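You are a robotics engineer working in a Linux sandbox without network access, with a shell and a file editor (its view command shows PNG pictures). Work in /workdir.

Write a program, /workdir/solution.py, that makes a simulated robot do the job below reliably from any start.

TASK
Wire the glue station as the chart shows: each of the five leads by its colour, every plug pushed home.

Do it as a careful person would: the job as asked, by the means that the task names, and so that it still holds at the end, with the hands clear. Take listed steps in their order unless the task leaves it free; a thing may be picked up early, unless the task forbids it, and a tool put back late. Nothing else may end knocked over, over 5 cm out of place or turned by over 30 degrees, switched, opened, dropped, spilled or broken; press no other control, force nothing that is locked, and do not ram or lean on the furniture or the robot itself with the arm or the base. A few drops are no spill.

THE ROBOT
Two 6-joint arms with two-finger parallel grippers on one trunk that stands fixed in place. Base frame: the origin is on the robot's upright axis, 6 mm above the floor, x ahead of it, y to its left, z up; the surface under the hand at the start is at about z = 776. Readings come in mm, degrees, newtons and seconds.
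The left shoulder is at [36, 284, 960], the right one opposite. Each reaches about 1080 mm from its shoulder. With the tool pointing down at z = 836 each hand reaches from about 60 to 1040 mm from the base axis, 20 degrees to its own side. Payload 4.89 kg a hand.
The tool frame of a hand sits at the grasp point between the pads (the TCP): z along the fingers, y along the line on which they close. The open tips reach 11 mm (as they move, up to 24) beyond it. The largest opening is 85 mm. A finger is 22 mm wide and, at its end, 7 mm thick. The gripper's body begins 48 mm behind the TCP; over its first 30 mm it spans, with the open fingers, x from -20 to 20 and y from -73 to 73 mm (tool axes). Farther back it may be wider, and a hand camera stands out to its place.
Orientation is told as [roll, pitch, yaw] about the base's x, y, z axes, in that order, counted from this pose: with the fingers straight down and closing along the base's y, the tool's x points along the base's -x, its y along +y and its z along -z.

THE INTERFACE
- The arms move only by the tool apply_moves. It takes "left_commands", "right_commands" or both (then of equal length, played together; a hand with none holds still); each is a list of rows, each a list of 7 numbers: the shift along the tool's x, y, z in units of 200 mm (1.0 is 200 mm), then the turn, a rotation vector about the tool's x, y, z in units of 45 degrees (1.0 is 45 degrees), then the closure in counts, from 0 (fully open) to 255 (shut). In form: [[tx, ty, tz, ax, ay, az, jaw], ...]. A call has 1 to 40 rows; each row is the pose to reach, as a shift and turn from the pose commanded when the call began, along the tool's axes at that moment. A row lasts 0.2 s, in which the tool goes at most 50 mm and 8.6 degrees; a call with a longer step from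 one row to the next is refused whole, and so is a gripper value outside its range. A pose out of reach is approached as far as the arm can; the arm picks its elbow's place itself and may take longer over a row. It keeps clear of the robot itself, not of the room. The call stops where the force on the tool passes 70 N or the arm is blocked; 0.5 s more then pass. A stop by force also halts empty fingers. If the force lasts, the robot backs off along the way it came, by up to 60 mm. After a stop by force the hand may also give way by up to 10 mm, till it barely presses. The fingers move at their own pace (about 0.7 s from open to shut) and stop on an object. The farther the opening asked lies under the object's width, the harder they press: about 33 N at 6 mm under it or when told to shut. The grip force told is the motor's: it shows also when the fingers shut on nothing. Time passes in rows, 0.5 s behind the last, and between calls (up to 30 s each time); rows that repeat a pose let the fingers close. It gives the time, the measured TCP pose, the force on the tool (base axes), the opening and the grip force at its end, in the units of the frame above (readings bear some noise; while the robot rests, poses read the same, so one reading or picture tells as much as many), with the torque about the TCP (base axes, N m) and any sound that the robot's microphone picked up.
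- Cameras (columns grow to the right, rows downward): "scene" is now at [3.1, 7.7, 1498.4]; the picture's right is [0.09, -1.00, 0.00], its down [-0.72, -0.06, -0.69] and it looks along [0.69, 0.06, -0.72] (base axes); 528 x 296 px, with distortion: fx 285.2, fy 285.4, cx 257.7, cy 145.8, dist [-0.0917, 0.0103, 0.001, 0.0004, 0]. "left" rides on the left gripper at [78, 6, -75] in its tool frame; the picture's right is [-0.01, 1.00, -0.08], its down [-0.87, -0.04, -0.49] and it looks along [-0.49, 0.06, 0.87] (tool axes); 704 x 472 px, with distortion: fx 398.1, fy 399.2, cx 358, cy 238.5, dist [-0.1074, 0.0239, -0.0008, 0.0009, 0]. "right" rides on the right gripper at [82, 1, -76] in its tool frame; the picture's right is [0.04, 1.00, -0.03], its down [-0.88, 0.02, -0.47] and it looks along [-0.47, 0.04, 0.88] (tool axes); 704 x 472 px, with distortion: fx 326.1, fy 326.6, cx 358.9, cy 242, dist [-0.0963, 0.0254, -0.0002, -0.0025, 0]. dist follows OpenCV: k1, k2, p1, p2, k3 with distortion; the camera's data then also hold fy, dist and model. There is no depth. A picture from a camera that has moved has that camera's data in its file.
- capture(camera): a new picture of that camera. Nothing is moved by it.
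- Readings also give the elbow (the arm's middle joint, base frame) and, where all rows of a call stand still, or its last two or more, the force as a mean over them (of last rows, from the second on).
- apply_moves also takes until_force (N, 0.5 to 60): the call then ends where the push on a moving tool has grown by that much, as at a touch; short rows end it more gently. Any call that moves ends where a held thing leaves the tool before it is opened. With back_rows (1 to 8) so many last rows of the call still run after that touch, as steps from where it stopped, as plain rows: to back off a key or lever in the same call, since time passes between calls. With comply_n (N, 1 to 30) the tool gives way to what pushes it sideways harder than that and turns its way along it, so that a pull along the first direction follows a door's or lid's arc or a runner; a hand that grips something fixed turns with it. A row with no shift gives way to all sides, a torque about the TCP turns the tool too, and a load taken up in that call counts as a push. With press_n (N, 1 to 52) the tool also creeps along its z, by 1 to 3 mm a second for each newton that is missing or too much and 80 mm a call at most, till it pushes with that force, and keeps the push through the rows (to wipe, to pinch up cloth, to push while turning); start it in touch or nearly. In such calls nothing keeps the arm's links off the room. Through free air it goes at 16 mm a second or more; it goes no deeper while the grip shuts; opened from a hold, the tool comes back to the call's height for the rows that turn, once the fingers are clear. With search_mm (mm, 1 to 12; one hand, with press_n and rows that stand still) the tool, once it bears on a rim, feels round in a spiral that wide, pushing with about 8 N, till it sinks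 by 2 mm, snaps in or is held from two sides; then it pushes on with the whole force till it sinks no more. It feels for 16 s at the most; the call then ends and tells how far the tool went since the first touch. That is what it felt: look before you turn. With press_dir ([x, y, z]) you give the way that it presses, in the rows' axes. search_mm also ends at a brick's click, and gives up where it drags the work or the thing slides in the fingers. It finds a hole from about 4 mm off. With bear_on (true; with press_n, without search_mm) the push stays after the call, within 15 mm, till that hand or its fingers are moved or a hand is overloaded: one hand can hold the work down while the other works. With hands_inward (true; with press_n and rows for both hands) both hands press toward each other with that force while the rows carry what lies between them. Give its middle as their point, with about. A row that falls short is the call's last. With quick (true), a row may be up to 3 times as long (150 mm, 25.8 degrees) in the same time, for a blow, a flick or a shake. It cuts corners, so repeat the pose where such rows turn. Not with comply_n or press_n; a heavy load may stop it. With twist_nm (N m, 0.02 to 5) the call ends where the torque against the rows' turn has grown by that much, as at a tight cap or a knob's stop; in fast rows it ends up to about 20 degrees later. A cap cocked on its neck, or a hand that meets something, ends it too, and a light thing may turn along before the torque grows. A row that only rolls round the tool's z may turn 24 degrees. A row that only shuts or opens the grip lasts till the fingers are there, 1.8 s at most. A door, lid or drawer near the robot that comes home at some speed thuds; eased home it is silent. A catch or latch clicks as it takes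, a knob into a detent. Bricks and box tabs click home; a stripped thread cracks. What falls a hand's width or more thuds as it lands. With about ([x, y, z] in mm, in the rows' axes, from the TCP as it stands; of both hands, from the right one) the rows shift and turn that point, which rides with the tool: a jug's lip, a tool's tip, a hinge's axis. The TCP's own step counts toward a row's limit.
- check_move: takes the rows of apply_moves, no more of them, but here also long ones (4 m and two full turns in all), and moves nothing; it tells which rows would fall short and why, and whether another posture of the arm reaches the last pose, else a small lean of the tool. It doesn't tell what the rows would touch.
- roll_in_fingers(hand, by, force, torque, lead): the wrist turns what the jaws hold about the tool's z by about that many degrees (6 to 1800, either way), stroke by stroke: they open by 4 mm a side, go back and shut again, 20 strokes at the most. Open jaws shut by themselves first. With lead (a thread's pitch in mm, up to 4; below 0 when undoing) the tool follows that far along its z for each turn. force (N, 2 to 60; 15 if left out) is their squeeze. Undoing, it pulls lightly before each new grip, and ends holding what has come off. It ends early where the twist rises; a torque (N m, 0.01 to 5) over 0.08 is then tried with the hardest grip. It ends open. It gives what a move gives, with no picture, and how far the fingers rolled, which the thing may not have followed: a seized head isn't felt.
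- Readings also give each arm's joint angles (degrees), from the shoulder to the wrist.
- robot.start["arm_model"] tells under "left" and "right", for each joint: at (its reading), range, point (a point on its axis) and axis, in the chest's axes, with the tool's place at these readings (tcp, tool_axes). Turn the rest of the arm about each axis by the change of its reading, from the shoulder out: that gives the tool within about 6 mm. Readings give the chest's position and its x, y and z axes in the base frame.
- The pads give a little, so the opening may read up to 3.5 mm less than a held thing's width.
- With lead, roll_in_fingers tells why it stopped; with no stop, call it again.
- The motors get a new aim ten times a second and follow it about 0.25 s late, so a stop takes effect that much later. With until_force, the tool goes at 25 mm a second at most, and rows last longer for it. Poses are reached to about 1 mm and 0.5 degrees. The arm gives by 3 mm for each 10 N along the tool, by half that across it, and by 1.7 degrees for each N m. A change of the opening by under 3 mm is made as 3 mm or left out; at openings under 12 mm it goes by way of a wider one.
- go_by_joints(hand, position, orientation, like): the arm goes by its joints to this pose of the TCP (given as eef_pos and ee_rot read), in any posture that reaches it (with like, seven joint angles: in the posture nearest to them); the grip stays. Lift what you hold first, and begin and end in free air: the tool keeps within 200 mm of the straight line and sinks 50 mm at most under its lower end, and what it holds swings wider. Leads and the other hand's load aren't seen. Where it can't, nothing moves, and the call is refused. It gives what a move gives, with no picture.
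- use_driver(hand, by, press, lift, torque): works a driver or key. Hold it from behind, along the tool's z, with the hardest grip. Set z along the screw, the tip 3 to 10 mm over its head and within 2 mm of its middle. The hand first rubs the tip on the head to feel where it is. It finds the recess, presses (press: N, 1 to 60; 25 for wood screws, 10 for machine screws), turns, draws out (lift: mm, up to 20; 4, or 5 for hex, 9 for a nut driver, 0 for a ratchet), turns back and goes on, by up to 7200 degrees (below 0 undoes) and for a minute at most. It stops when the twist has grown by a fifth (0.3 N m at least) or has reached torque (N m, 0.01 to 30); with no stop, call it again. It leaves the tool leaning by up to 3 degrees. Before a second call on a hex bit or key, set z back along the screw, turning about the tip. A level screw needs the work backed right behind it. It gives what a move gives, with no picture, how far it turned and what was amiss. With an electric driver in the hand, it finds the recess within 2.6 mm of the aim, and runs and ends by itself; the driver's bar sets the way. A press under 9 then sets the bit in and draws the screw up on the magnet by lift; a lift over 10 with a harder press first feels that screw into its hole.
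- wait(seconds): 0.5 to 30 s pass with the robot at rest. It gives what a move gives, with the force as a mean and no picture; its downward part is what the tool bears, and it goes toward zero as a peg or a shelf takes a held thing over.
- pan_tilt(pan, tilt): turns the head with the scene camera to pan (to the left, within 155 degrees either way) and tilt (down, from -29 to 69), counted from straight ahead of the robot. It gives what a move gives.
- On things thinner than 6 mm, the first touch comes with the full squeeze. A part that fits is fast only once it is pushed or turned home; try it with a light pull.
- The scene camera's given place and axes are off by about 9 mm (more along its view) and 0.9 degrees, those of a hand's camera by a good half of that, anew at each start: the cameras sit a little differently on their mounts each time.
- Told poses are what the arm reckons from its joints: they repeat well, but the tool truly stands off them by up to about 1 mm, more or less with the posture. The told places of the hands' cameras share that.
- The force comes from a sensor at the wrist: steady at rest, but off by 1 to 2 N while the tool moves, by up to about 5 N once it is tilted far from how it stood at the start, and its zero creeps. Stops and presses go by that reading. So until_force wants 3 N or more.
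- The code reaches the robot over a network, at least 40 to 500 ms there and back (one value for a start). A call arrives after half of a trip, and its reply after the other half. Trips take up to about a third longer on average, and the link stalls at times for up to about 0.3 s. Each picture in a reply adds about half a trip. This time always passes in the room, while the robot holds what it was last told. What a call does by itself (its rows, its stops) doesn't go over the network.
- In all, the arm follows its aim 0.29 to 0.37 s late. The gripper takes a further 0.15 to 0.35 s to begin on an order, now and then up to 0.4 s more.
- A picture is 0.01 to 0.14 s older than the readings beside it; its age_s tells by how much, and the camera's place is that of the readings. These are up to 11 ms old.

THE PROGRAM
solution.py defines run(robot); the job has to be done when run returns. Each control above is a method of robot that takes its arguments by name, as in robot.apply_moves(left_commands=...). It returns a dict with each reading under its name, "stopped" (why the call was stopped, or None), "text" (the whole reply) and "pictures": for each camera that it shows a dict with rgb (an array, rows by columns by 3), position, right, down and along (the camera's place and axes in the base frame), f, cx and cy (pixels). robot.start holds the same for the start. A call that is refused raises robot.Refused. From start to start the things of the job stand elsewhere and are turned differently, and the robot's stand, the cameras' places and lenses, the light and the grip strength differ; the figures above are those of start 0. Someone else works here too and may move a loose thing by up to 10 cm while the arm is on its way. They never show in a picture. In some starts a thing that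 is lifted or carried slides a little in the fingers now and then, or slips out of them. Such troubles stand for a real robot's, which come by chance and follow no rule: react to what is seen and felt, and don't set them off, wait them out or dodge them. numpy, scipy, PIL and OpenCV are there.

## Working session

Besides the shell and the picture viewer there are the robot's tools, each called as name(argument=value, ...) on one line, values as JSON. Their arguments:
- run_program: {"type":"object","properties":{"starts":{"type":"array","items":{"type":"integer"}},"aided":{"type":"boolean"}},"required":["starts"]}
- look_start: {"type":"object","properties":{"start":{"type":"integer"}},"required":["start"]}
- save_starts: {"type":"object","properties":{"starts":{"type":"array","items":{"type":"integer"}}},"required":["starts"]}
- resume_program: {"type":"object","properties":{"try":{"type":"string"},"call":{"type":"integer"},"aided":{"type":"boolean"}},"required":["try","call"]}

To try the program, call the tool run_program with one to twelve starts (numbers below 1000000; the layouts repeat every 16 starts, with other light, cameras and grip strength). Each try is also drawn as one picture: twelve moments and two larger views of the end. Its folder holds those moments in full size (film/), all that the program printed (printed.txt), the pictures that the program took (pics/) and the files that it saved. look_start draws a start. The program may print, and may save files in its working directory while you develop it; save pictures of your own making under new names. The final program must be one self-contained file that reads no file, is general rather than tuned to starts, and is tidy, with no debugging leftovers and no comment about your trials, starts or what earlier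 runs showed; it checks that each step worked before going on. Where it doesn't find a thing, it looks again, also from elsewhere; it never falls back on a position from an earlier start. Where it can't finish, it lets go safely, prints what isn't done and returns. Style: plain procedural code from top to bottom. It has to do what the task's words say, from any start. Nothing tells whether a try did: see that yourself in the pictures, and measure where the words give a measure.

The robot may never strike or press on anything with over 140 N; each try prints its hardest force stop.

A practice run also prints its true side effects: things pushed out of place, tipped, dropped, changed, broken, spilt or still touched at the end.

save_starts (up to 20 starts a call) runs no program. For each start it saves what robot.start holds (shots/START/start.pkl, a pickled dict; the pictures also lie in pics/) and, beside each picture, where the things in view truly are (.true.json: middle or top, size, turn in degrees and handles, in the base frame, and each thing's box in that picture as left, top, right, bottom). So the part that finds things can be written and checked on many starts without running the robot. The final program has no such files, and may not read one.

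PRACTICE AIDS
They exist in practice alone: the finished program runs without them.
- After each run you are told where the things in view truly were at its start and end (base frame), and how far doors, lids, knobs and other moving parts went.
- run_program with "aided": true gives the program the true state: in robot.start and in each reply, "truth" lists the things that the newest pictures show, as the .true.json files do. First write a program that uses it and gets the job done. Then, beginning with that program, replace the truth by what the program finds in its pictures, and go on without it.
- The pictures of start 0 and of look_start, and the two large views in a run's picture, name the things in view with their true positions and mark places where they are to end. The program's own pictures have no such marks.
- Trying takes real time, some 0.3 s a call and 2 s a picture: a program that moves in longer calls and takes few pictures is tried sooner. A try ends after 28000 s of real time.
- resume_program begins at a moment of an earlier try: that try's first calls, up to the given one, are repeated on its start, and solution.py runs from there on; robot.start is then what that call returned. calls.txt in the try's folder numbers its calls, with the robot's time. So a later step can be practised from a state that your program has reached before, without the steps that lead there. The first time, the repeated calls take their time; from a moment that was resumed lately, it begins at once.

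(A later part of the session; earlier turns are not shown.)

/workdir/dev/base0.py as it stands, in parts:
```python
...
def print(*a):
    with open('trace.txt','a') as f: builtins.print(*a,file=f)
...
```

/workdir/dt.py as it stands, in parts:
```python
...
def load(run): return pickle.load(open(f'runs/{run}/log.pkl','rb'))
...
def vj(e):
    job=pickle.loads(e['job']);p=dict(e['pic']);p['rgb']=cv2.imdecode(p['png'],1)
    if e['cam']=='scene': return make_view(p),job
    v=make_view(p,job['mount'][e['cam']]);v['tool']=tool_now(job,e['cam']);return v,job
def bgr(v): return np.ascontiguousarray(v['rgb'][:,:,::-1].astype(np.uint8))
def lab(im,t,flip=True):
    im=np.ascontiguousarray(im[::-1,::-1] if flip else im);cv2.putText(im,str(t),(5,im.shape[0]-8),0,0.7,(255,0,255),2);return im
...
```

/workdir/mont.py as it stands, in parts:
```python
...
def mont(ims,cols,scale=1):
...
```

```bash
cd /workdir && ls . src dev runs && cat build.sh && cat src/*.py
```

```text
.:
build.sh
dev
dt.py
ed.py
lib.py
mont.py
pics
runs
shots
showlog.py
solution.py
src
start0
v

dev:
base0.py
m1.py
vis0.py
wrap.py

runs:
002_start0
003_start0
003_start10
003_start2
003_start3
003_start4
003_start5
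004_start0
005_start0
006_start0
007_start0
007_start10
007_start2
008_start1
008_start10
008_start11
008_start14
008_start15
008_start2
008_start3
008_start4
008_start5
008_start6
008_start8
008_start9

src:
a_head.py
b_geom.py
c_arm.py
d_move.py
e_sockets.py
g_survey.py
y_job.py
#!/bin/bash
# build.sh final | dev | dev main.py
cd /workdir
cat src/[a-y]_*.py > lib.py
if [ "$1" = final ]; then cat lib.py src/z_run.py > solution.py
else cat lib.py ${2:-src/z_run.py} dev/wrap.py > solution.py; fi
python -c "import solution" && wc -l solution.py
"""Wires the glue station.

The hand cameras find the sockets and are calibrated on them. Each plug is then taken from
the table with the hand leaning back and pushed into its socket until it snaps home. A plug
that lies awkwardly is first laid down on a free spot.

Lengths are in mm and angles in degrees. A pose is (TCP position, yaw, tilt): yaw is the
heading of the side away from the camera, tilt how far the fingers lean towards that heading.
"""
import itertools

import cv2
import numpy as np
from scipy import ndimage
from scipy.optimize import least_squares
from scipy.spatial.transform import Rotation

UP = np.array([0.0, 0.0, 1.0])
TOOL_DOWN = np.diag([-1.0, 1.0, -1.0])
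SIDE = {"left": 1, "right": -1}
OTHER = {"left": "right", "right": "left"}
WIDE = 85.0
SHUT = 0.0

# The glue timer's sockets from left to right, and the devices on either side of it.
TIMER = ["COUNT", "POWER", "TABLE", "LAMP", "VALVE"]
DEVICES = {"left": ["power supply", "toy counter"], "right": ["glue valve", "turntable", "curing lamp"]}
DEVICE_TINT = {"power supply": (0.33, 0.33, 0.34), "toy counter": (0.50, 0.41, 0.09),
               "glue valve": (0.62, 0.18, 0.20), "turntable": (0.17, 0.29, 0.54),
               "curing lamp": (0.22, 0.52, 0.26)}

# The station's wiring chart.
WIRING = {"black": ("power supply", "POWER"), "yellow": ("toy counter", "COUNT"),
          "red": ("VALVE", "glue valve"), "blue": ("TABLE", "turntable"),
          "green": ("LAMP", "curing lamp")}


# ---------------------------------------------------------------- geometry

def heading(yaw):
    yaw = np.radians(yaw)
    return np.stack([np.cos(yaw), np.sin(yaw), 0 * yaw], -1)


def yaw_of(vector):
    return float(np.degrees(np.arctan2(vector[1], vector[0])))


def wrap(angle):
    return (angle + 180) % 360 - 180


def length(vector):
    return np.linalg.norm(vector, axis=-1)


def at_height(point, z):
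    return np.array([point[0], point[1], z], float)


def tool_axes(yaw, tilt):
    return Rotation.from_euler("ZY", [yaw, -tilt], degrees=True).as_matrix() @ TOOL_DOWN


def make_view(picture, mount=np.zeros(6)):
    """A picture with its camera; mount is a shift and a turn that correct the camera's place."""
    view = {"rgb": np.asarray(picture["rgb"], np.float32),
            "place": np.array(picture["position"], float),
            "axes": np.array([picture["right"], picture["down"], picture["along"]], float).T,
            "lens": np.array([[picture["f"], 0, picture["cx"]],
                              [0, picture.get("fy", picture["f"]), picture["cy"]], [0, 0, 1]]),
            "dist": np.array(picture.get("dist", np.zeros(5)), float)}
    view["grey"] = view["rgb"].mean(2)
    return remounted(view, mount)


def remounted(view, mount):
    turn = Rotation.from_rotvec(mount[3:], degrees=True).as_matrix()
    return dict(view, place=view["place"] + view["axes"] @ mount[:3], axes=view["axes"] @ turn)


def project(view, points):
    local = (points - view["place"]) @ view["axes"]
    depth = np.maximum(local[..., 2], 1.0)
    x, y = local[..., 0] / depth, local[..., 1] / depth
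    k1, k2, p1, p2, k3 = view["dist"]
    r = np.minimum(x * x + y * y, 3.0)
    gain = 1 + r * (k1 + r * (k2 + r * k3))
    bent = np.stack([x * gain + 2 * p1 * x * y + p2 * (r + 2 * x * x),
                     y * gain + 2 * p2 * x * y + p1 * (r + 2 * y * y)], -1)
    return bent * np.diag(view["lens"])[:2] + view["lens"][:2, 2]


def rays(view, pixels):
    flat = cv2.undistortPoints(np.array(pixels, float).reshape(-1, 1, 2), view["lens"], view["dist"])
    return np.c_[flat.reshape(-1, 2), np.ones(len(flat))] @ view["axes"].T


def sample(image, pixels):
    pixels = pixels.astype(np.float32)
    return cv2.remap(image, pixels[..., 0], pixels[..., 1], cv2.INTER_LINEAR,
                     borderMode=cv2.BORDER_REPLICATE)


def in_sight(view, points):
    """Which points lie in the picture, and not behind the open fingers."""
    pixels = project(view, points)
    seen = ((pixels > 1) & (pixels < np.array(view["grey"].shape[::-1]) - 2)).all(-1)
    tcp, axes = view["tool"]
    camera = (view["place"] - tcp) @ axes
    ray = (points - view["place"]) @ axes
    for x in (13, -13):
        hit = camera + ray * ((x - camera[0]) / np.minimum(ray[..., :1], -1e-6))
        seen &= (hit[..., 2] > 14) | ((abs(hit[..., 1]) < 37) & (hit[..., 2] > -30))
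    return seen


def triangulate(places, directions):
    """The point nearest to all the lines, and its largest distance from one of them."""
    directions = np.array(directions) / length(np.array(directions))[:, None]
    across = np.eye(3) - directions[:, :, None] * directions[:, None, :]
    point = np.linalg.lstsq(across.sum(0), np.einsum("nij,nj->i", across, places), rcond=None)[0]
    return point, length(np.cross(point - np.array(places), directions)).max()


# ---------------------------------------------------------------- what the arms can reach

def arm_chain(arm, angles):
    """The joints' points and axes and the tool's place and axes at these joint angles."""
    turns = Rotation.from_rotvec(arm["axis"] * (angles - arm["at"])[:, None], degrees=True).as_matrix()
    turn, shift, points, axes = np.eye(3), np.zeros(3), [], []
    for point, axis, own in zip(arm["point"], arm["axis"], turns):
        points.append(turn @ point + shift)
        axes.append(turn @ axis)
        turn, shift = turn @ own, shift + turn @ (point - own @ point)
    return np.array(points), np.array(axes), turn @ arm["tcp"] + shift, turn @ arm["tool_axes"].T


def arm_points(job, hand, pose):
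    """Where the joints stand at this pose; None if the arm cannot take it with some reserve."""
    position, yaw, tilt = pose
    arm = job["arms"][hand]
    chest, goal = np.array(job["now"]["chest position"]), tool_axes(yaw, tilt)
    angles = arm["at"].copy()
    angles[-1] += (yaw - yaw_of(-arm["tool_axes"][0])) * arm["axis"][-1, 2]
    for _ in range(16):
        points, axes, tcp, tool = arm_chain(arm, angles)
        miss = np.r_[(position - chest - tcp) / 400, Rotation.from_matrix(goal @ tool.T).as_rotvec()]
        if length(miss) < 0.002:
            free = np.minimum(angles - arm["range"][:, 0], arm["range"][:, 1] - angles)
            fine = (free >= [5, 5, -1, 12, 5, 5, 7]).all() and 25 < abs(angles[5]) < 155
            return points + chest if fine else None
        jacobian = np.c_[np.cross(axes, tcp - points) / 400, axes].T
        step = np.degrees(jacobian.T @ np.linalg.solve(jacobian @ jacobian.T + 1e-4 * np.eye(6), miss))
        angles += step * min(1, 25 / abs(step).max())
    return None


def hand_outline(pose, opening):
    """Points on the outside of the fingers, the gripper's body and the camera."""
    half = opening / 2
    slabs = [(-11, 11, half + 7, 24), (-8, 8, half + 14, 18), (-14, 14, half + 24, -25),
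             (-19, 19, min(half + 38, 73), -45), (-19, 19, min(half + 52, 73), -65),
             (-58, 40, 25, -70), (-45, 45, 45, -100), (62, 102, 24, -62), (-45, 45, 45, -240)]
    local = [(x, side * y, z) for *ends, y, z in slabs for x in ends for side in (-1, 1)]
    return pose[0] + np.array(local) @ tool_axes(*pose[1:]).T


def row_place(job, points):
    """How far the points lie before the devices' fronts, and to the left of the timer's middle."""
    offset = points - job["middle"]
    return -offset @ heading(job["yaw"]), offset @ heading(job["yaw"] + 90)


def row_point(job, before, along, z):
    return at_height(job["middle"] - before * heading(job["yaw"]) + along * heading(job["yaw"] + 90), z)


def room_for(job, hand, pose, opening):
    """Whether the hand reaches this pose and stays clear of the devices and the bench's ends."""
    outline = hand_outline(pose, opening)
    if (row_clearance(job, outline) < 3).any():
        return False
    points = arm_points(job, hand, pose)
    if points is None:
        return False
    return abs(row_place(job, np.r_[outline, points[4:]])[1]).max() < 680


def row_clearance(job, points):
    """How far the points stand in front of the devices, or above the low ones."""
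    before, along = row_place(job, points)
    above = points[..., 2] - job["middle"][2] - np.where(along < -140, 240, 65)
    return np.minimum(np.maximum(before, above), before + 90)


# ---------------------------------------------------------------- moving

def call(job, control, **arguments):
    """Uses one of the robot's controls and keeps its readings."""
    reply = getattr(job["robot"], control)(**arguments)
    job["now"].update(reply)
    job["sounds"].append(str(reply.get("heard", "")))
    return reply


def tool_now(job, hand):
    turn = Rotation.from_euler("xyz", job["now"][hand + "_ee_rot"], degrees=True)
    return np.array(job["now"][hand + "_eef_pos"], float), turn.as_matrix() @ TOOL_DOWN


def pose_now(job, hand):
    position, axes = tool_now(job, hand)
    yaw = job["aim"][hand][1] + wrap(yaw_of(axes[:, 1]) - 90 - job["aim"][hand][1])
    return position, yaw, float(np.degrees(np.arcsin(axes[:, 2] @ heading(yaw))))


def shifted(pose, shift):
    return (pose[0] + shift, *pose[1:])


def move(job, hand, poses, opening=None, step=45.0, rest=0, **options):
    """Goes through the poses in straight lines, by step mm a row; tells why it stopped short."""
    if opening is not None:
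        job["jaw"][hand] = float(np.interp(opening, [0, 13.2, 52.4, 85], [255, 215, 100, 0]))
    track = [np.hstack(job["aim"][hand])]
    for pose in poses:
        change = np.hstack(pose) - track[-1]
        count = int(max(length(change[:3]) / step, length(change[3:]) / 8)) + 1
        track += list(np.linspace(track[-1], np.hstack(pose), count + 1)[1:])
    track += [track[-1]] * rest
    for first in range(0, len(track) - 1, 40):
        origin, axes = track[first][:3], tool_axes(*track[first][3:])
        axes = Rotation.from_rotvec(job["lean"][hand] * heading(track[first][3])).as_matrix() @ axes
        rows = [np.r_[(point[:3] - origin) @ axes / 200,
                      Rotation.from_matrix(axes.T @ tool_axes(*point[3:])).as_rotvec(degrees=True) / 45,
                      job["jaw"][hand]].tolist() for point in track[first + 1:first + 41]]
        stopped = call(job, "apply_moves", **{hand + "_commands": rows}, **options)["stopped"]
        job["lean"][hand] = 0.0
        if stopped:
            break
    # Rows count from the commanded pose. After a stop that is about the measured one.
    job["aim"][hand] = (track[-1][:3], *track[-1][3:])
    trust = 1.0 if stopped else 0.4
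    aim = track[-1] + trust * (np.hstack(pose_now(job, hand)) - track[-1])
    job["aim"][hand] = (aim[:3], *aim[3:])
    job["lean"][hand] = trust * np.arcsin(tool_now(job, hand)[1][2, 1])
    return stopped


def look(job, hand):
    view = make_view(call(job, "capture", camera=hand)["pictures"][hand], job["mount"][hand])
    view["tool"] = tool_now(job, hand)
    return view


def looking_pose(job, hand, target, yaw, tilt, distance):
    """The pose from which the camera sees the target this far away, clear of the fingers."""
    place = job["camera"][hand]
    sight = np.array([11, 0, 85]) - place
    return target - tool_axes(yaw, tilt) @ (place + sight * distance / length(sight)), yaw, tilt


def outward_yaw(job, hand, point):
    return yaw_of(point - job["arms"][hand]["point"][0])


def park(job, hand):
    """Raises the open hand and draws it back to its own side."""
    rest = (np.array([380.0, SIDE[hand] * 340, 1120]), SIDE[hand] * -30.0, 12.0)
    now = job["aim"][hand]
    if length(now[0] - rest[0]) > 10:
        move(job, hand, [shifted(now, UP * np.clip(rest[0][2] - now[0][2] - 200, 0, 100)), rest], WIDE)


# ---------------------------------------------------------------- seeing the sockets

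def five_spots(view, z):
    """Five dark spots in an evenly spaced row, left to right, as points at the height z."""
    grey = np.log(view["grey"] + 15)
    strength = np.zeros_like(grey)
    for size in (2.2, 3.0, 4.2, 6.0, 8.5):
        dy, dx = np.gradient(cv2.GaussianBlur(grey, (0, 0), size))
        (dyy, dxy), dxx = np.gradient(dy), np.gradient(dx, axis=1)
        strength = np.maximum(strength, size ** 2 * ((dxx + dyy) / 2 - np.hypot((dxx - dyy) / 2, dxy)))
    rows, columns = np.nonzero((strength == ndimage.maximum_filter(strength, 9)) & (strength > 0.07))
    order = np.argsort(-strength[rows, columns])[:80]
    if len(order) < 5:
        return None
    weight = strength[rows, columns][order]
    direction = rays(view, np.c_[columns, rows][order])
    spots = view["place"] + direction * (z - view["place"][2]) / np.minimum(direction[:, 2:], -1e-3)
    angle = np.linspace(0, 2 * np.pi, 16, endpoint=False)
    around = spots[:, None] + 15 * np.c_[0 * angle, np.cos(angle), np.sin(angle)]
    smooth = cv2.GaussianBlur(grey, (0, 0), 1.0)
    contrast = np.sort(sample(smooth, project(view, around)), 1)[:, 2] - smooth[rows, columns][order]
    weight = np.clip(contrast, 0, weight)
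    best, found = 0.05, None
    for first, last in itertools.permutations(spots, 2):
        span = first - last
        if 110 < span[1] < 260 and abs(span[0]) < 0.7 * span[1]:
            gaps = length(np.linspace(first, last, 5)[:, None] - spots)
            chosen = gaps.argmin(1)
            score = weight[chosen].min() * (1 - (gaps.min(1).max() / (0.025 * length(span))) ** 2)
            if score > best:
                best, found = score, spots[chosen]
    return found


def timer_from(sightings):
    """The timer's sockets from the three sightings that agree best, or None."""
    best, found = 28.0, None
    for three in itertools.combinations(sightings, 3):
        places, spots = (np.array(part) for part in zip(*three))
        fits = [triangulate(places, spots[:, number] - places) for number in range(5)]
        points = np.array([point for point, _ in fits])
        error = max(miss for _, miss in fits) + np.ptp(points[:, 2])
        if error < best and np.ptp(places[:, 1]) > 300 and 130 < length(points[0] - points[4]) < 230:
            best, found = error, points
    return found


def ring_scores(view, middle, yaw, width, height):
    """Points of an upright face around middle, how much each looks like a socket, and its radius."""
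    u, z = np.meshgrid(np.arange(-width - 11, width + 11.1, 0.5), np.arange(-height - 11, height + 11.1, 0.5))
    points = middle + u[..., None] * heading(yaw + 90) + z[..., None] * UP
    face = cv2.GaussianBlur(np.log(sample(view["grey"], project(view, points)) + 10), (0, 0), 0.8)
    dz, du = np.gradient(face)
    unit = in_sight(view, points) / (np.hypot(du, dz) + 0.02)
    x, y = np.meshgrid(np.arange(-11, 11.1, 0.5), np.arange(-11, 11.1, 0.5))
    reach, radii, scores = np.hypot(x, y) + 1e-6, np.arange(6.5, 10.1, 0.5), []
    for radius in radii:
        ring = np.exp(-((reach - radius) / 0.4) ** 2)
        scores.append(sum(cv2.matchTemplate(np.float32(slope * unit), np.float32(ring * way / reach / ring.sum()),
                                            cv2.TM_CCORR) for slope, way in ((du, x), (dz, y))))
    return points[22:-22, 22:-22], np.max(scores, 0), radii[np.argmax(scores, 0)]


def socket_pixel(view, guess, yaw):
    """The pixel of the socket's middle near guess, fitted to its rim; None if it does not show."""
    sight = guess - view["place"]
    if length(sight) > 420 or sight @ heading(yaw) < 0.4 * length(sight):
        return None
    angle = np.linspace(0, 2 * np.pi, 64, endpoint=False)
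    spokes = np.outer(np.cos(angle), heading(yaw + 90)) + np.outer(np.sin(angle), UP)
    if not in_sight(view, guess + 12 * spokes).all():
        return None
    points, scores, radii = ring_scores(view, guess, yaw, 10, 10)
    best = np.unravel_index(scores.argmax(), scores.shape)
    if scores[best] < 0.65:
        return None
    middle, radius = points[best], radii[best]
    shape = np.c_[np.cos(angle), np.sin(angle), np.ones(64), np.cos(2 * angle), np.sin(2 * angle)]
    for _ in range(2):
        reach = radius + np.arange(-1.3, 1.31, 0.1)
        profile = sample(view["grey"], project(view, middle + spokes[:, None] * reach[:, None]))
        rise = np.maximum(np.gradient(cv2.GaussianBlur(profile, (7, 1), 1.5), axis=1), 1e-3) ** 3
        rim, weight = rise @ reach / rise.sum(1), np.ones(64)
        for _ in range(5):
            fit = np.linalg.lstsq(shape * weight[:, None], rim * weight, rcond=None)[0]
            weight = 1 / (1 + ((rim - shape @ fit) / 0.2) ** 2)
        middle, radius = middle + fit[0] * spokes[0] + fit[1] * UP, fit[2]
    return project(view, middle)


def adjust(views, marks, sockets):
    """Fits the camera's mount and the sockets to the marks: (view number, socket, pixel)."""
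    names = [name for name in sockets if sum(mark[1] == name for mark in marks) > 1]

    def misfit(values):
        moved = [remounted(view, values[:6]) for view in views]
        places = dict(zip(names, values[6:].reshape(-1, 3)))
        errors = [(project(moved[number], places[name]) - pixel) / 0.5
                  for number, name, pixel in marks if name in places]
        return np.concatenate(errors + [values[:3] / 8, values[3:6] / 0.8])

    fit = least_squares(misfit, np.concatenate([np.zeros(6)] + [sockets[name] for name in names]))
    fit = least_squares(misfit, fit.x, loss="cauchy", f_scale=2)
    return fit.x[:6], dict(zip(names, fit.x[6:].reshape(-1, 3)))


def measure_sockets(views, mount, sockets, yaw):
    """Refines the mount and the sockets on the rims that show in the views."""
    for _ in range(2):
        marks = [(number, name, socket_pixel(remounted(view, mount), place, yaw))
                 for number, view in enumerate(views) for name, place in sockets.items()]
        mount, sockets = adjust(views, [mark for mark in marks if mark[2] is not None], sockets)
    return mount, sockets


def rings(view, middle, yaw, width, height):
    """The sockets that a view shows on the upright faces around middle, left to right."""
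    points, scores, _ = ring_scores(view, middle, yaw, width, height)
    peaks = points[(scores == ndimage.maximum_filter(scores, (161, 61))) & (scores > 0.68)]
    return peaks[np.argsort(-peaks[:, 1])]


def timer_rings(view, middle, yaw):
    """The five evenly spaced sockets near middle, or None."""
    found = rings(view, middle, yaw, 160, 40)
    for first in range(len(found) - 4):
        five = found[first:first + 5]
        if length(five - np.linspace(five[0], five[4], 5)).max() < 4:
            return five
    return None


def lone_sockets(views, middle, yaw):
    """Sockets that several views show on the faces around middle, each with its face's colour."""
    hits = [(view, point) for view in views for point in rings(view, middle, yaw, 250, 10)]
    found = []
    for _, point in hits:
        near = [(view, other) for view, other in hits if length(other - point) < 8]
        if len(near) > 1 and all(length(place - point) > 50 for place, _ in found):
            beside = np.outer([-19, -16, -13, 13, 16, 19], heading(yaw + 90))[None]
            colours = [sample(view["rgb"], project(view, other + beside))[0] for view, other in near]
            found.append((np.median([other for _, other in near], 0), np.median(np.concatenate(colours), 0)))
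    return found


def name_sockets(found, names):
    """Tells the lone sockets apart by the colours of their devices."""
    def unlikeness(order):
        return sum(length(colour / colour.sum() - DEVICE_TINT[name]) for name, (_, colour) in zip(names, order))

    order = min(itertools.permutations(found, len(names)), key=unlikeness, default=())
    return {name: place for name, (place, _) in zip(names, order)}


# ---------------------------------------------------------------- surveying the station

def note_row(job, sockets):
    """Takes the row's middle and the way that it faces from the sockets."""
    x, y, _ = np.array(list(sockets.values())).T
    job["middle"] = np.mean([sockets[name] for name in TIMER], 0)
    job["yaw"] = -float(np.degrees(np.arctan(np.polyfit(y, x, 1)[0])))


def believable(job, mount, sockets, names):
    """Whether a fit found these sockets level, where the row was seen, with the camera on its mount."""
    return (all(name in sockets for name in names) and length(mount[:3]) < 35 and length(mount[3:]) < 4
            and np.ptp([sockets[name][2] for name in names]) < 8
            and length(sockets[TIMER[2]] - job["middle"]) < 60)


def find_timer(job):
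    """Looks over the bench from high up until three views agree on the timer's five sockets."""
    sightings = []
    for x, y, yaw in ((430, 260, 20), (520, 170, 8), (500, 200, 28), (420, 300, 35), (500, 280, 10),
                      (540, 160, -8), (540, 240, 20)):
        for hand, side in SIDE.items():
            move(job, hand, [(np.array([x, side * y, 1090.0]), -side * yaw, 22.0)], WIDE, rest=1)
            view = look(job, hand)
            spots = five_spots(view, 790)
            if spots is not None:
                sightings.append((view["place"], spots))
        points = timer_from(sightings)
        if points is not None:
            note_row(job, dict(zip(TIMER, points)))
            return True
    return False


def view_row(job, hand, along, yaw, tilt, distance):
    """Looks at a place in the row of sockets, from farther off if need be; gives a list of views."""
    target = row_point(job, 0, SIDE[hand] * along, job["middle"][2])
    for more in (0, 40, 80, 120):
        pose = looking_pose(job, hand, target, job["yaw"] + SIDE[hand] * yaw, tilt, distance + more)
        if room_for(job, hand, shifted(pose, 12 * heading(job["yaw"])), WIDE):
            move(job, hand, [pose], WIDE, rest=2)
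            return [look(job, hand)]
    return []


def survey_side(job, hand, back):
    """Calibrates one hand's camera and measures the timer and the devices on that side."""
    park(job, OTHER[hand])
    job["mount"][hand] = np.zeros(6)
    views, marks = [], []
    for yaw, tilt, distance in ((-10, 35, 290), (-35, 28, 270), (10, 38, 270), (-20, 40, 300), (0, 25, 300)):
        for view in view_row(job, hand, 0, yaw, tilt, distance + back) if len(views) < 3 else []:
            five = timer_rings(view, job["middle"], job["yaw"])
            if five is not None:
                marks += [(len(views), name, pixel) for name, pixel in zip(TIMER, project(view, five))]
                views.append(view)
                sockets = dict(zip(TIMER, five))
    if len(views) < 2:
        return False
    mount, sockets = measure_sockets(views, *adjust(views, marks, sockets), job["yaw"])
    if not believable(job, mount, sockets, TIMER):
        return False
    note_row(job, sockets)
    for along, yaw, tilt, distance in ((40, 0, 35, 170), (150, -35, 30, 200), (150, -10, 10, 200),
                                       (170, 25, 35, 200), (240, 0, 35, 160), (320, -20, 10, 210),
                                       (330, 0, 42, 250), (390, 0, 35, 170), (360, 35, 30, 200)):
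        views += view_row(job, hand, along, yaw, tilt, distance + back)
    mount, sockets = measure_sockets(views, mount, sockets, job["yaw"])
    if not believable(job, mount, sockets, TIMER):
        return False
    note_row(job, sockets)
    side = row_point(job, 0, SIDE[hand] * 390, job["middle"][2])
    found = lone_sockets([remounted(view, mount) for view in views], side, job["yaw"])
    sockets.update(name_sockets(found, DEVICES[hand]))
    mount, sockets = measure_sockets(views, mount, sockets, job["yaw"])
    if not believable(job, mount, sockets, TIMER + DEVICES[hand]):
        return False
    note_row(job, sockets)
    job["mount"][hand] = mount
    job["sockets"][hand].update(sockets)
    job["sockets"][OTHER[hand]] = {**sockets, **job["sockets"][OTHER[hand]]}
    return True


# ---------------------------------------------------------------- the job

def new_job(robot):
    """Everything that is known about the robot and the station."""
    job = {"robot": robot, "now": dict(robot.start), "sounds": [], "sockets": {hand: {} for hand in SIDE},
           "arms": {}, "aim": {}, "lean": {}, "jaw": {}, "mount": {}, "camera": {}}
    for hand in SIDE:
        job["arms"][hand] = {key: np.array(value, float) for key, value in robot.start["arm_model"][hand].items()}
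        job["aim"][hand] = (None, 0.0, 0.0)
        job["aim"][hand] = pose_now(job, hand)
        job["lean"][hand], job["jaw"][hand], job["mount"][hand] = 0.0, 0.0, np.zeros(6)
        position, axes = tool_now(job, hand)
        job["camera"][hand] = (np.array(robot.start["pictures"][hand]["position"]) - position) @ axes
    return job
```

```bash
cd /workdir && cat dev/wrap.py dev/m1.py dt.py ed.py mont.py
```

```text
# ======== dev logging
import pickle as _pk, time as _tm, builtins as _bi, traceback as _tb
np.set_printoptions(precision=1, suppress=True, linewidth=200)
_LOG = []
_T0 = _tm.time()
_JOB = {}
def dbg(*a):
    with open('trace.txt', 'a') as f: _bi.print(*a, file=f)
_call0 = call
_N = [0]
def call(job, control, **kw):
    _JOB['job'] = job
    r = _call0(job, control, **kw); _N[0] += 1
    if control == 'capture':
        c = kw['camera']; p = dict(r['pictures'][c])
        p['png'] = cv2.imencode('.png', np.asarray(p.pop('rgb')))[1]
        st = _pk.dumps({k: v for k, v in job.items() if k not in ('robot', 'now')} | {'now': {k: v for k, v in job['now'].items() if k != 'pictures'}})
        _LOG.append(dict(cam=c, pic=p, tag=_tb.extract_stack()[-3].name, call=_N[0], job=st, truth=r.get('truth')))
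        dbg(f'  #{_N[0]} pic {len(_LOG)-1} {c} {_LOG[-1]["tag"]}')
    elif control == 'apply_moves':
        h = 'left' if 'left_commands' in kw else 'right'
        dbg(f"  #{_N[0]} t={r['time_s']:.0f}/{_tm.time()-_T0:.0f} {_tb.extract_stack()[-3].name} {h} n={len(kw[h+'_commands'])}", r[h+'_eef_pos'], r[h+'_ee_rot'], 'F', r[h+'_contact_force'], 'op', r[h+'_opening'], ('HEARD ' + str(r['heard'])) if r.get('heard') else '', (r['stopped'] or '')[:75])
    return r
def _short(x):
    if isinstance(x, dict): return '{..}' if 'rgb' in x or 'robot' in x or 'points' in x else '{' + ', '.join(f'{k}:{_short(v)}' for k, v in x.items()) + '}'
    if isinstance(x, (list, tuple)): return '(' + ', '.join(_short(v) for v in x[:12]) + ')'
    if isinstance(x, np.ndarray): return str(x) if x.size < 16 else f'<{x.shape}>'
    if isinstance(x, (float, np.floating)): return f'{x:.2f}'
    return str(x)
def _traced(name):
    f = globals()[name]
    def g(*a, **k):
        r = f(*a, **k); dbg(name, _short(a[1:]), '->', _short(r)); return r
    globals()[name] = g
for _n in '''find_timer survey_side feel_table overview inspect_plug choose_grip take plug_in lay_down free_spot seated push'''.split():
    if _n in globals(): _traced(_n)
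_run0 = run
def run(robot):
    try:
        _run0(robot)
    except Exception:
        dbg(_tb.format_exc()); raise
    finally:
        job = _JOB.get('job', {})
        _pk.dump(_LOG, open('log.pkl', 'wb'))
        _pk.dump({k: v for k, v in job.items() if k not in ('robot', 'now')}, open('job.pkl', 'wb'))

def run(robot):
    job = new_job(robot)
    if find_timer(job):
        for hand in SIDE:
            if survey_side(job, hand, 0):
                z = job['middle'][2]-41
                for u, v, t, d in ((0,200,5,450),(100,80,5,230),(100,280,0,230)):
                    p = at_height(job['middle'] - v*heading(job['yaw']) + SIDE[hand]*u*heading(job['yaw']+90), z)
                    for tt in (t,t+10,t+20):
                        pose = looking_pose(job, hand, p, job['yaw'], tt, d)
                        if room_for(job, hand, pose, WIDE):
                            move(job, hand, [pose], rest=1); look(job, hand); break
import sys,pickle,cv2,numpy as np,glob
from mont import mont
from lib import *
np.set_printoptions(precision=1,suppress=True,linewidth=200)
def load(run): return pickle.load(open(f'runs/{run}/log.pkl','rb'))
def endjob(run): return pickle.load(open(f'runs/{run}/job.pkl','rb'))
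def vj(e):
    job=pickle.loads(e['job']);p=dict(e['pic']);p['rgb']=cv2.imdecode(p['png'],1)
    if e['cam']=='scene': return make_view(p),job
    v=make_view(p,job['mount'][e['cam']]);v['tool']=tool_now(job,e['cam']);return v,job
def bgr(v): return np.ascontiguousarray(v['rgb'][:,:,::-1].astype(np.uint8))
def lab(im,t,flip=True):
    im=np.ascontiguousarray(im[::-1,::-1] if flip else im);cv2.putText(im,str(t),(5,im.shape[0]-8),0,0.7,(255,0,255),2);return im
if __name__=='__main__':
    cols,scale=int(sys.argv[1]),float(sys.argv[2]);ims=[]
    for a in sys.argv[3:]:
        if '_' in a: L=load(a);continue
        e=L[int(a)];ims.append(lab(bgr(vj(e)[0]),f"{a} {e['cam']} {e['tag']}",e['cam']!='scene'))
    cv2.imwrite('v/a.png',mont(ims,cols,scale))
import re,glob
def sub(old,new,count=1):
    hit=[f for f in glob.glob('src/*.py') if old in open(f).read()]
    assert len(hit)==1,(hit,old)
    s=open(hit[0]).read();assert s.count(old)==count,(s.count(old),old);open(hit[0],'w').write(s.replace(old,new))
def fn(name,new):
    """replace the whole top-level function"""
    pat=re.compile(r'^def '+name+r'\(.*?\n(?=\n*(?:^\S|\Z))',re.S|re.M)
    hit=[f for f in glob.glob('src/*.py') if pat.search(open(f).read())]
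    assert len(hit)==1,(hit,name)
    s=open(hit[0]).read();s=pat.sub(lambda m:new.strip('\n')+'\n' if new.strip() else '',s,1)
    open(hit[0],'w').write(re.sub(r'\n{4,}','\n\n\n',s))
import sys,cv2,numpy as np
def mont(ims,cols,scale=1):
    ims=[cv2.resize(i,None,fx=scale,fy=scale,interpolation=cv2.INTER_CUBIC if scale>=1 else cv2.INTER_AREA) for i in ims]
    ims=[i if i.ndim==3 else cv2.cvtColor(i,cv2.COLOR_GRAY2BGR) for i in ims]
    h=max(i.shape[0] for i in ims);w=max(i.shape[1] for i in ims)
    rows=(len(ims)+cols-1)//cols
    o=np.zeros((rows*h,cols*w,3),np.uint8)
    for k,i in enumerate(ims):
        r,c=divmod(k,cols);o[r*h:r*h+i.shape[0],c*w:c*w+i.shape[1]]=i
    return o
if __name__=='__main__':
    out,cols,scale=sys.argv[1],int(sys.argv[2]),float(sys.argv[3])
    cv2.imwrite(out,mont([cv2.imread(f) for f in sys.argv[4:]],cols,scale))
```

```bash
cd /workdir && python - <<'E'
from dt import *
import os
ims=[]
for s in (1,2,3,5,8,15):
    L=load(f'008_start{s}')
    R=[i for i,e in enumerate(L) if e['tag']=='run']
    print(s,R)
    e=L[R[0]];ims.append(lab(bgr(vj(e)[0]),f"{s} {R[0]}"))
cv2.imwrite('v/a.png',mont(ims,2,1.0))
print(L[R[0]]['truth'][:20])
E
```

```text
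1 [16, 17, 18, 31, 32, 33]
2 [16, 17, 18, 31, 32, 33]
3 [16, 17, 18, 31, 32, 33]
5 [16, 17, 18, 31, 32, 33]
8 [16, 17, 18, 31, 32, 33]
15 [16, 17, 18, 31, 32, 33]
[{'name': 'black lead', 'centre': [533.0, 189.0, 787.0], 'corners': [[632.0, 119.0, 791.0], [466.0, 274.0, 787.0], [425.0, 247.0, 786.0], [623.0, 58.0, 791.0]], 'top_z': 791.0}, {'name': 'black plug', 'centre': [634.0, 37.0, 791.0], 'size': [13.0, 13.0, 51.0], 'yaw': -173.0, 'tilt': 90, 'foot_top_z': [784.0, 797.0]}, {'name': 'black plug', 'centre': [647.0, 101.0, 791.0], 'size': [13.0, 13.0, 51.0], 'yaw': -5.0, 'tilt': 90, 'foot_top_z': [784.0, 797.0]}, {'name': 'yellow lead', 'centre': [673.0, -297.0, 787.0], 'corners': [[752.0, -183.0, 791.0], [721.0, -173.0, 791.0], [585.0, -384.0, 787.0], [614.0, -402.0, 787.0]], 'top_z': 791.0}, {'name': 'yellow plug', 'centre': [713.0, -148.0, 791.0], 'size': [13.0, 13.0, 56.0], 'yaw': -154.0, 'tilt': 90, 'foot_top_z': [784.0, 797.0]}, {'name': 'yellow plug', 'centre': [759.0, -158.0, 791.0], 'size': [13.0, 13.0, 56.0], 'yaw': 120.0, 'tilt': 90, 'foot_top_z': [784.0, 797.0]}, {'name': 'red lead', 'centre': [705.0, 218.0, 787.0], 'corners': [[817.0, 89.0, 791.0], [684.0, 336.0, 787.0], [631.0, 299.0, 787.0], [698.0, 118.0, 791.0]], 'top_z': 791.0}, {'name': 'red plug', 'centre': [714.0, 88.0, 791.0], 'size': [13.0, 13.0, 73.0], 'yaw': -151.0, 'tilt': 90, 'foot_top_z': [784.0, 797.0]}, {'name': 'red plug', 'centre': [799.0, 54.0, 791.0], 'size': [13.0, 13.0, 73.0], 'yaw': -31.0, 'tilt': 90, 'foot_top_z': [784.0, 797.0]}, {'name': 'blue lead', 'centre': [501.0, -304.0, 788.0], 'corners': [[597.0, -203.0, 791.0], [566.0, -174.0, 791.0], [415.0, -399.0, 792.0], [441.0, -418.0, 793.0]], 'top_z': 794.0}, {'name': 'blue plug', 'centre': [588.0, -147.0, 791.0], 'size': [13.0, 13.0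, 73.0], 'yaw': -29.0, 'tilt': 90, 'foot_top_z': [784.0, 797.0]}, {'name': 'blue plug', 'centre': [619.0, -177.0, 791.0], 'size': [13.0, 13.0, 73.0], 'yaw': -51.0, 'tilt': 90, 'foot_top_z': [784.0, 797.0]}, {'name': 'green lead', 'centre': [406.0, -409.0, 774.0], 'corners': [[497.0, -304.0, 791.0], [458.0, -277.0, 791.0], [342.0, -510.0, 732.0], [354.0, -524.0, 750.0]], 'top_z': 791.0}, {'name': 'green plug', 'centre': [473.0, -260.0, 791.0], 'size': [13.0, 13.0, 51.0], 'yaw': -42.0, 'tilt': 90, 'foot_top_z': [782.0, 800.0]}, {'name': 'green plug', 'centre': [509.0, -285.0, 791.0], 'size': [13.0, 13.0, 51.0], 'yaw': -32.0, 'tilt': 90, 'foot_top_z': [782.0, 800.0]}]
```

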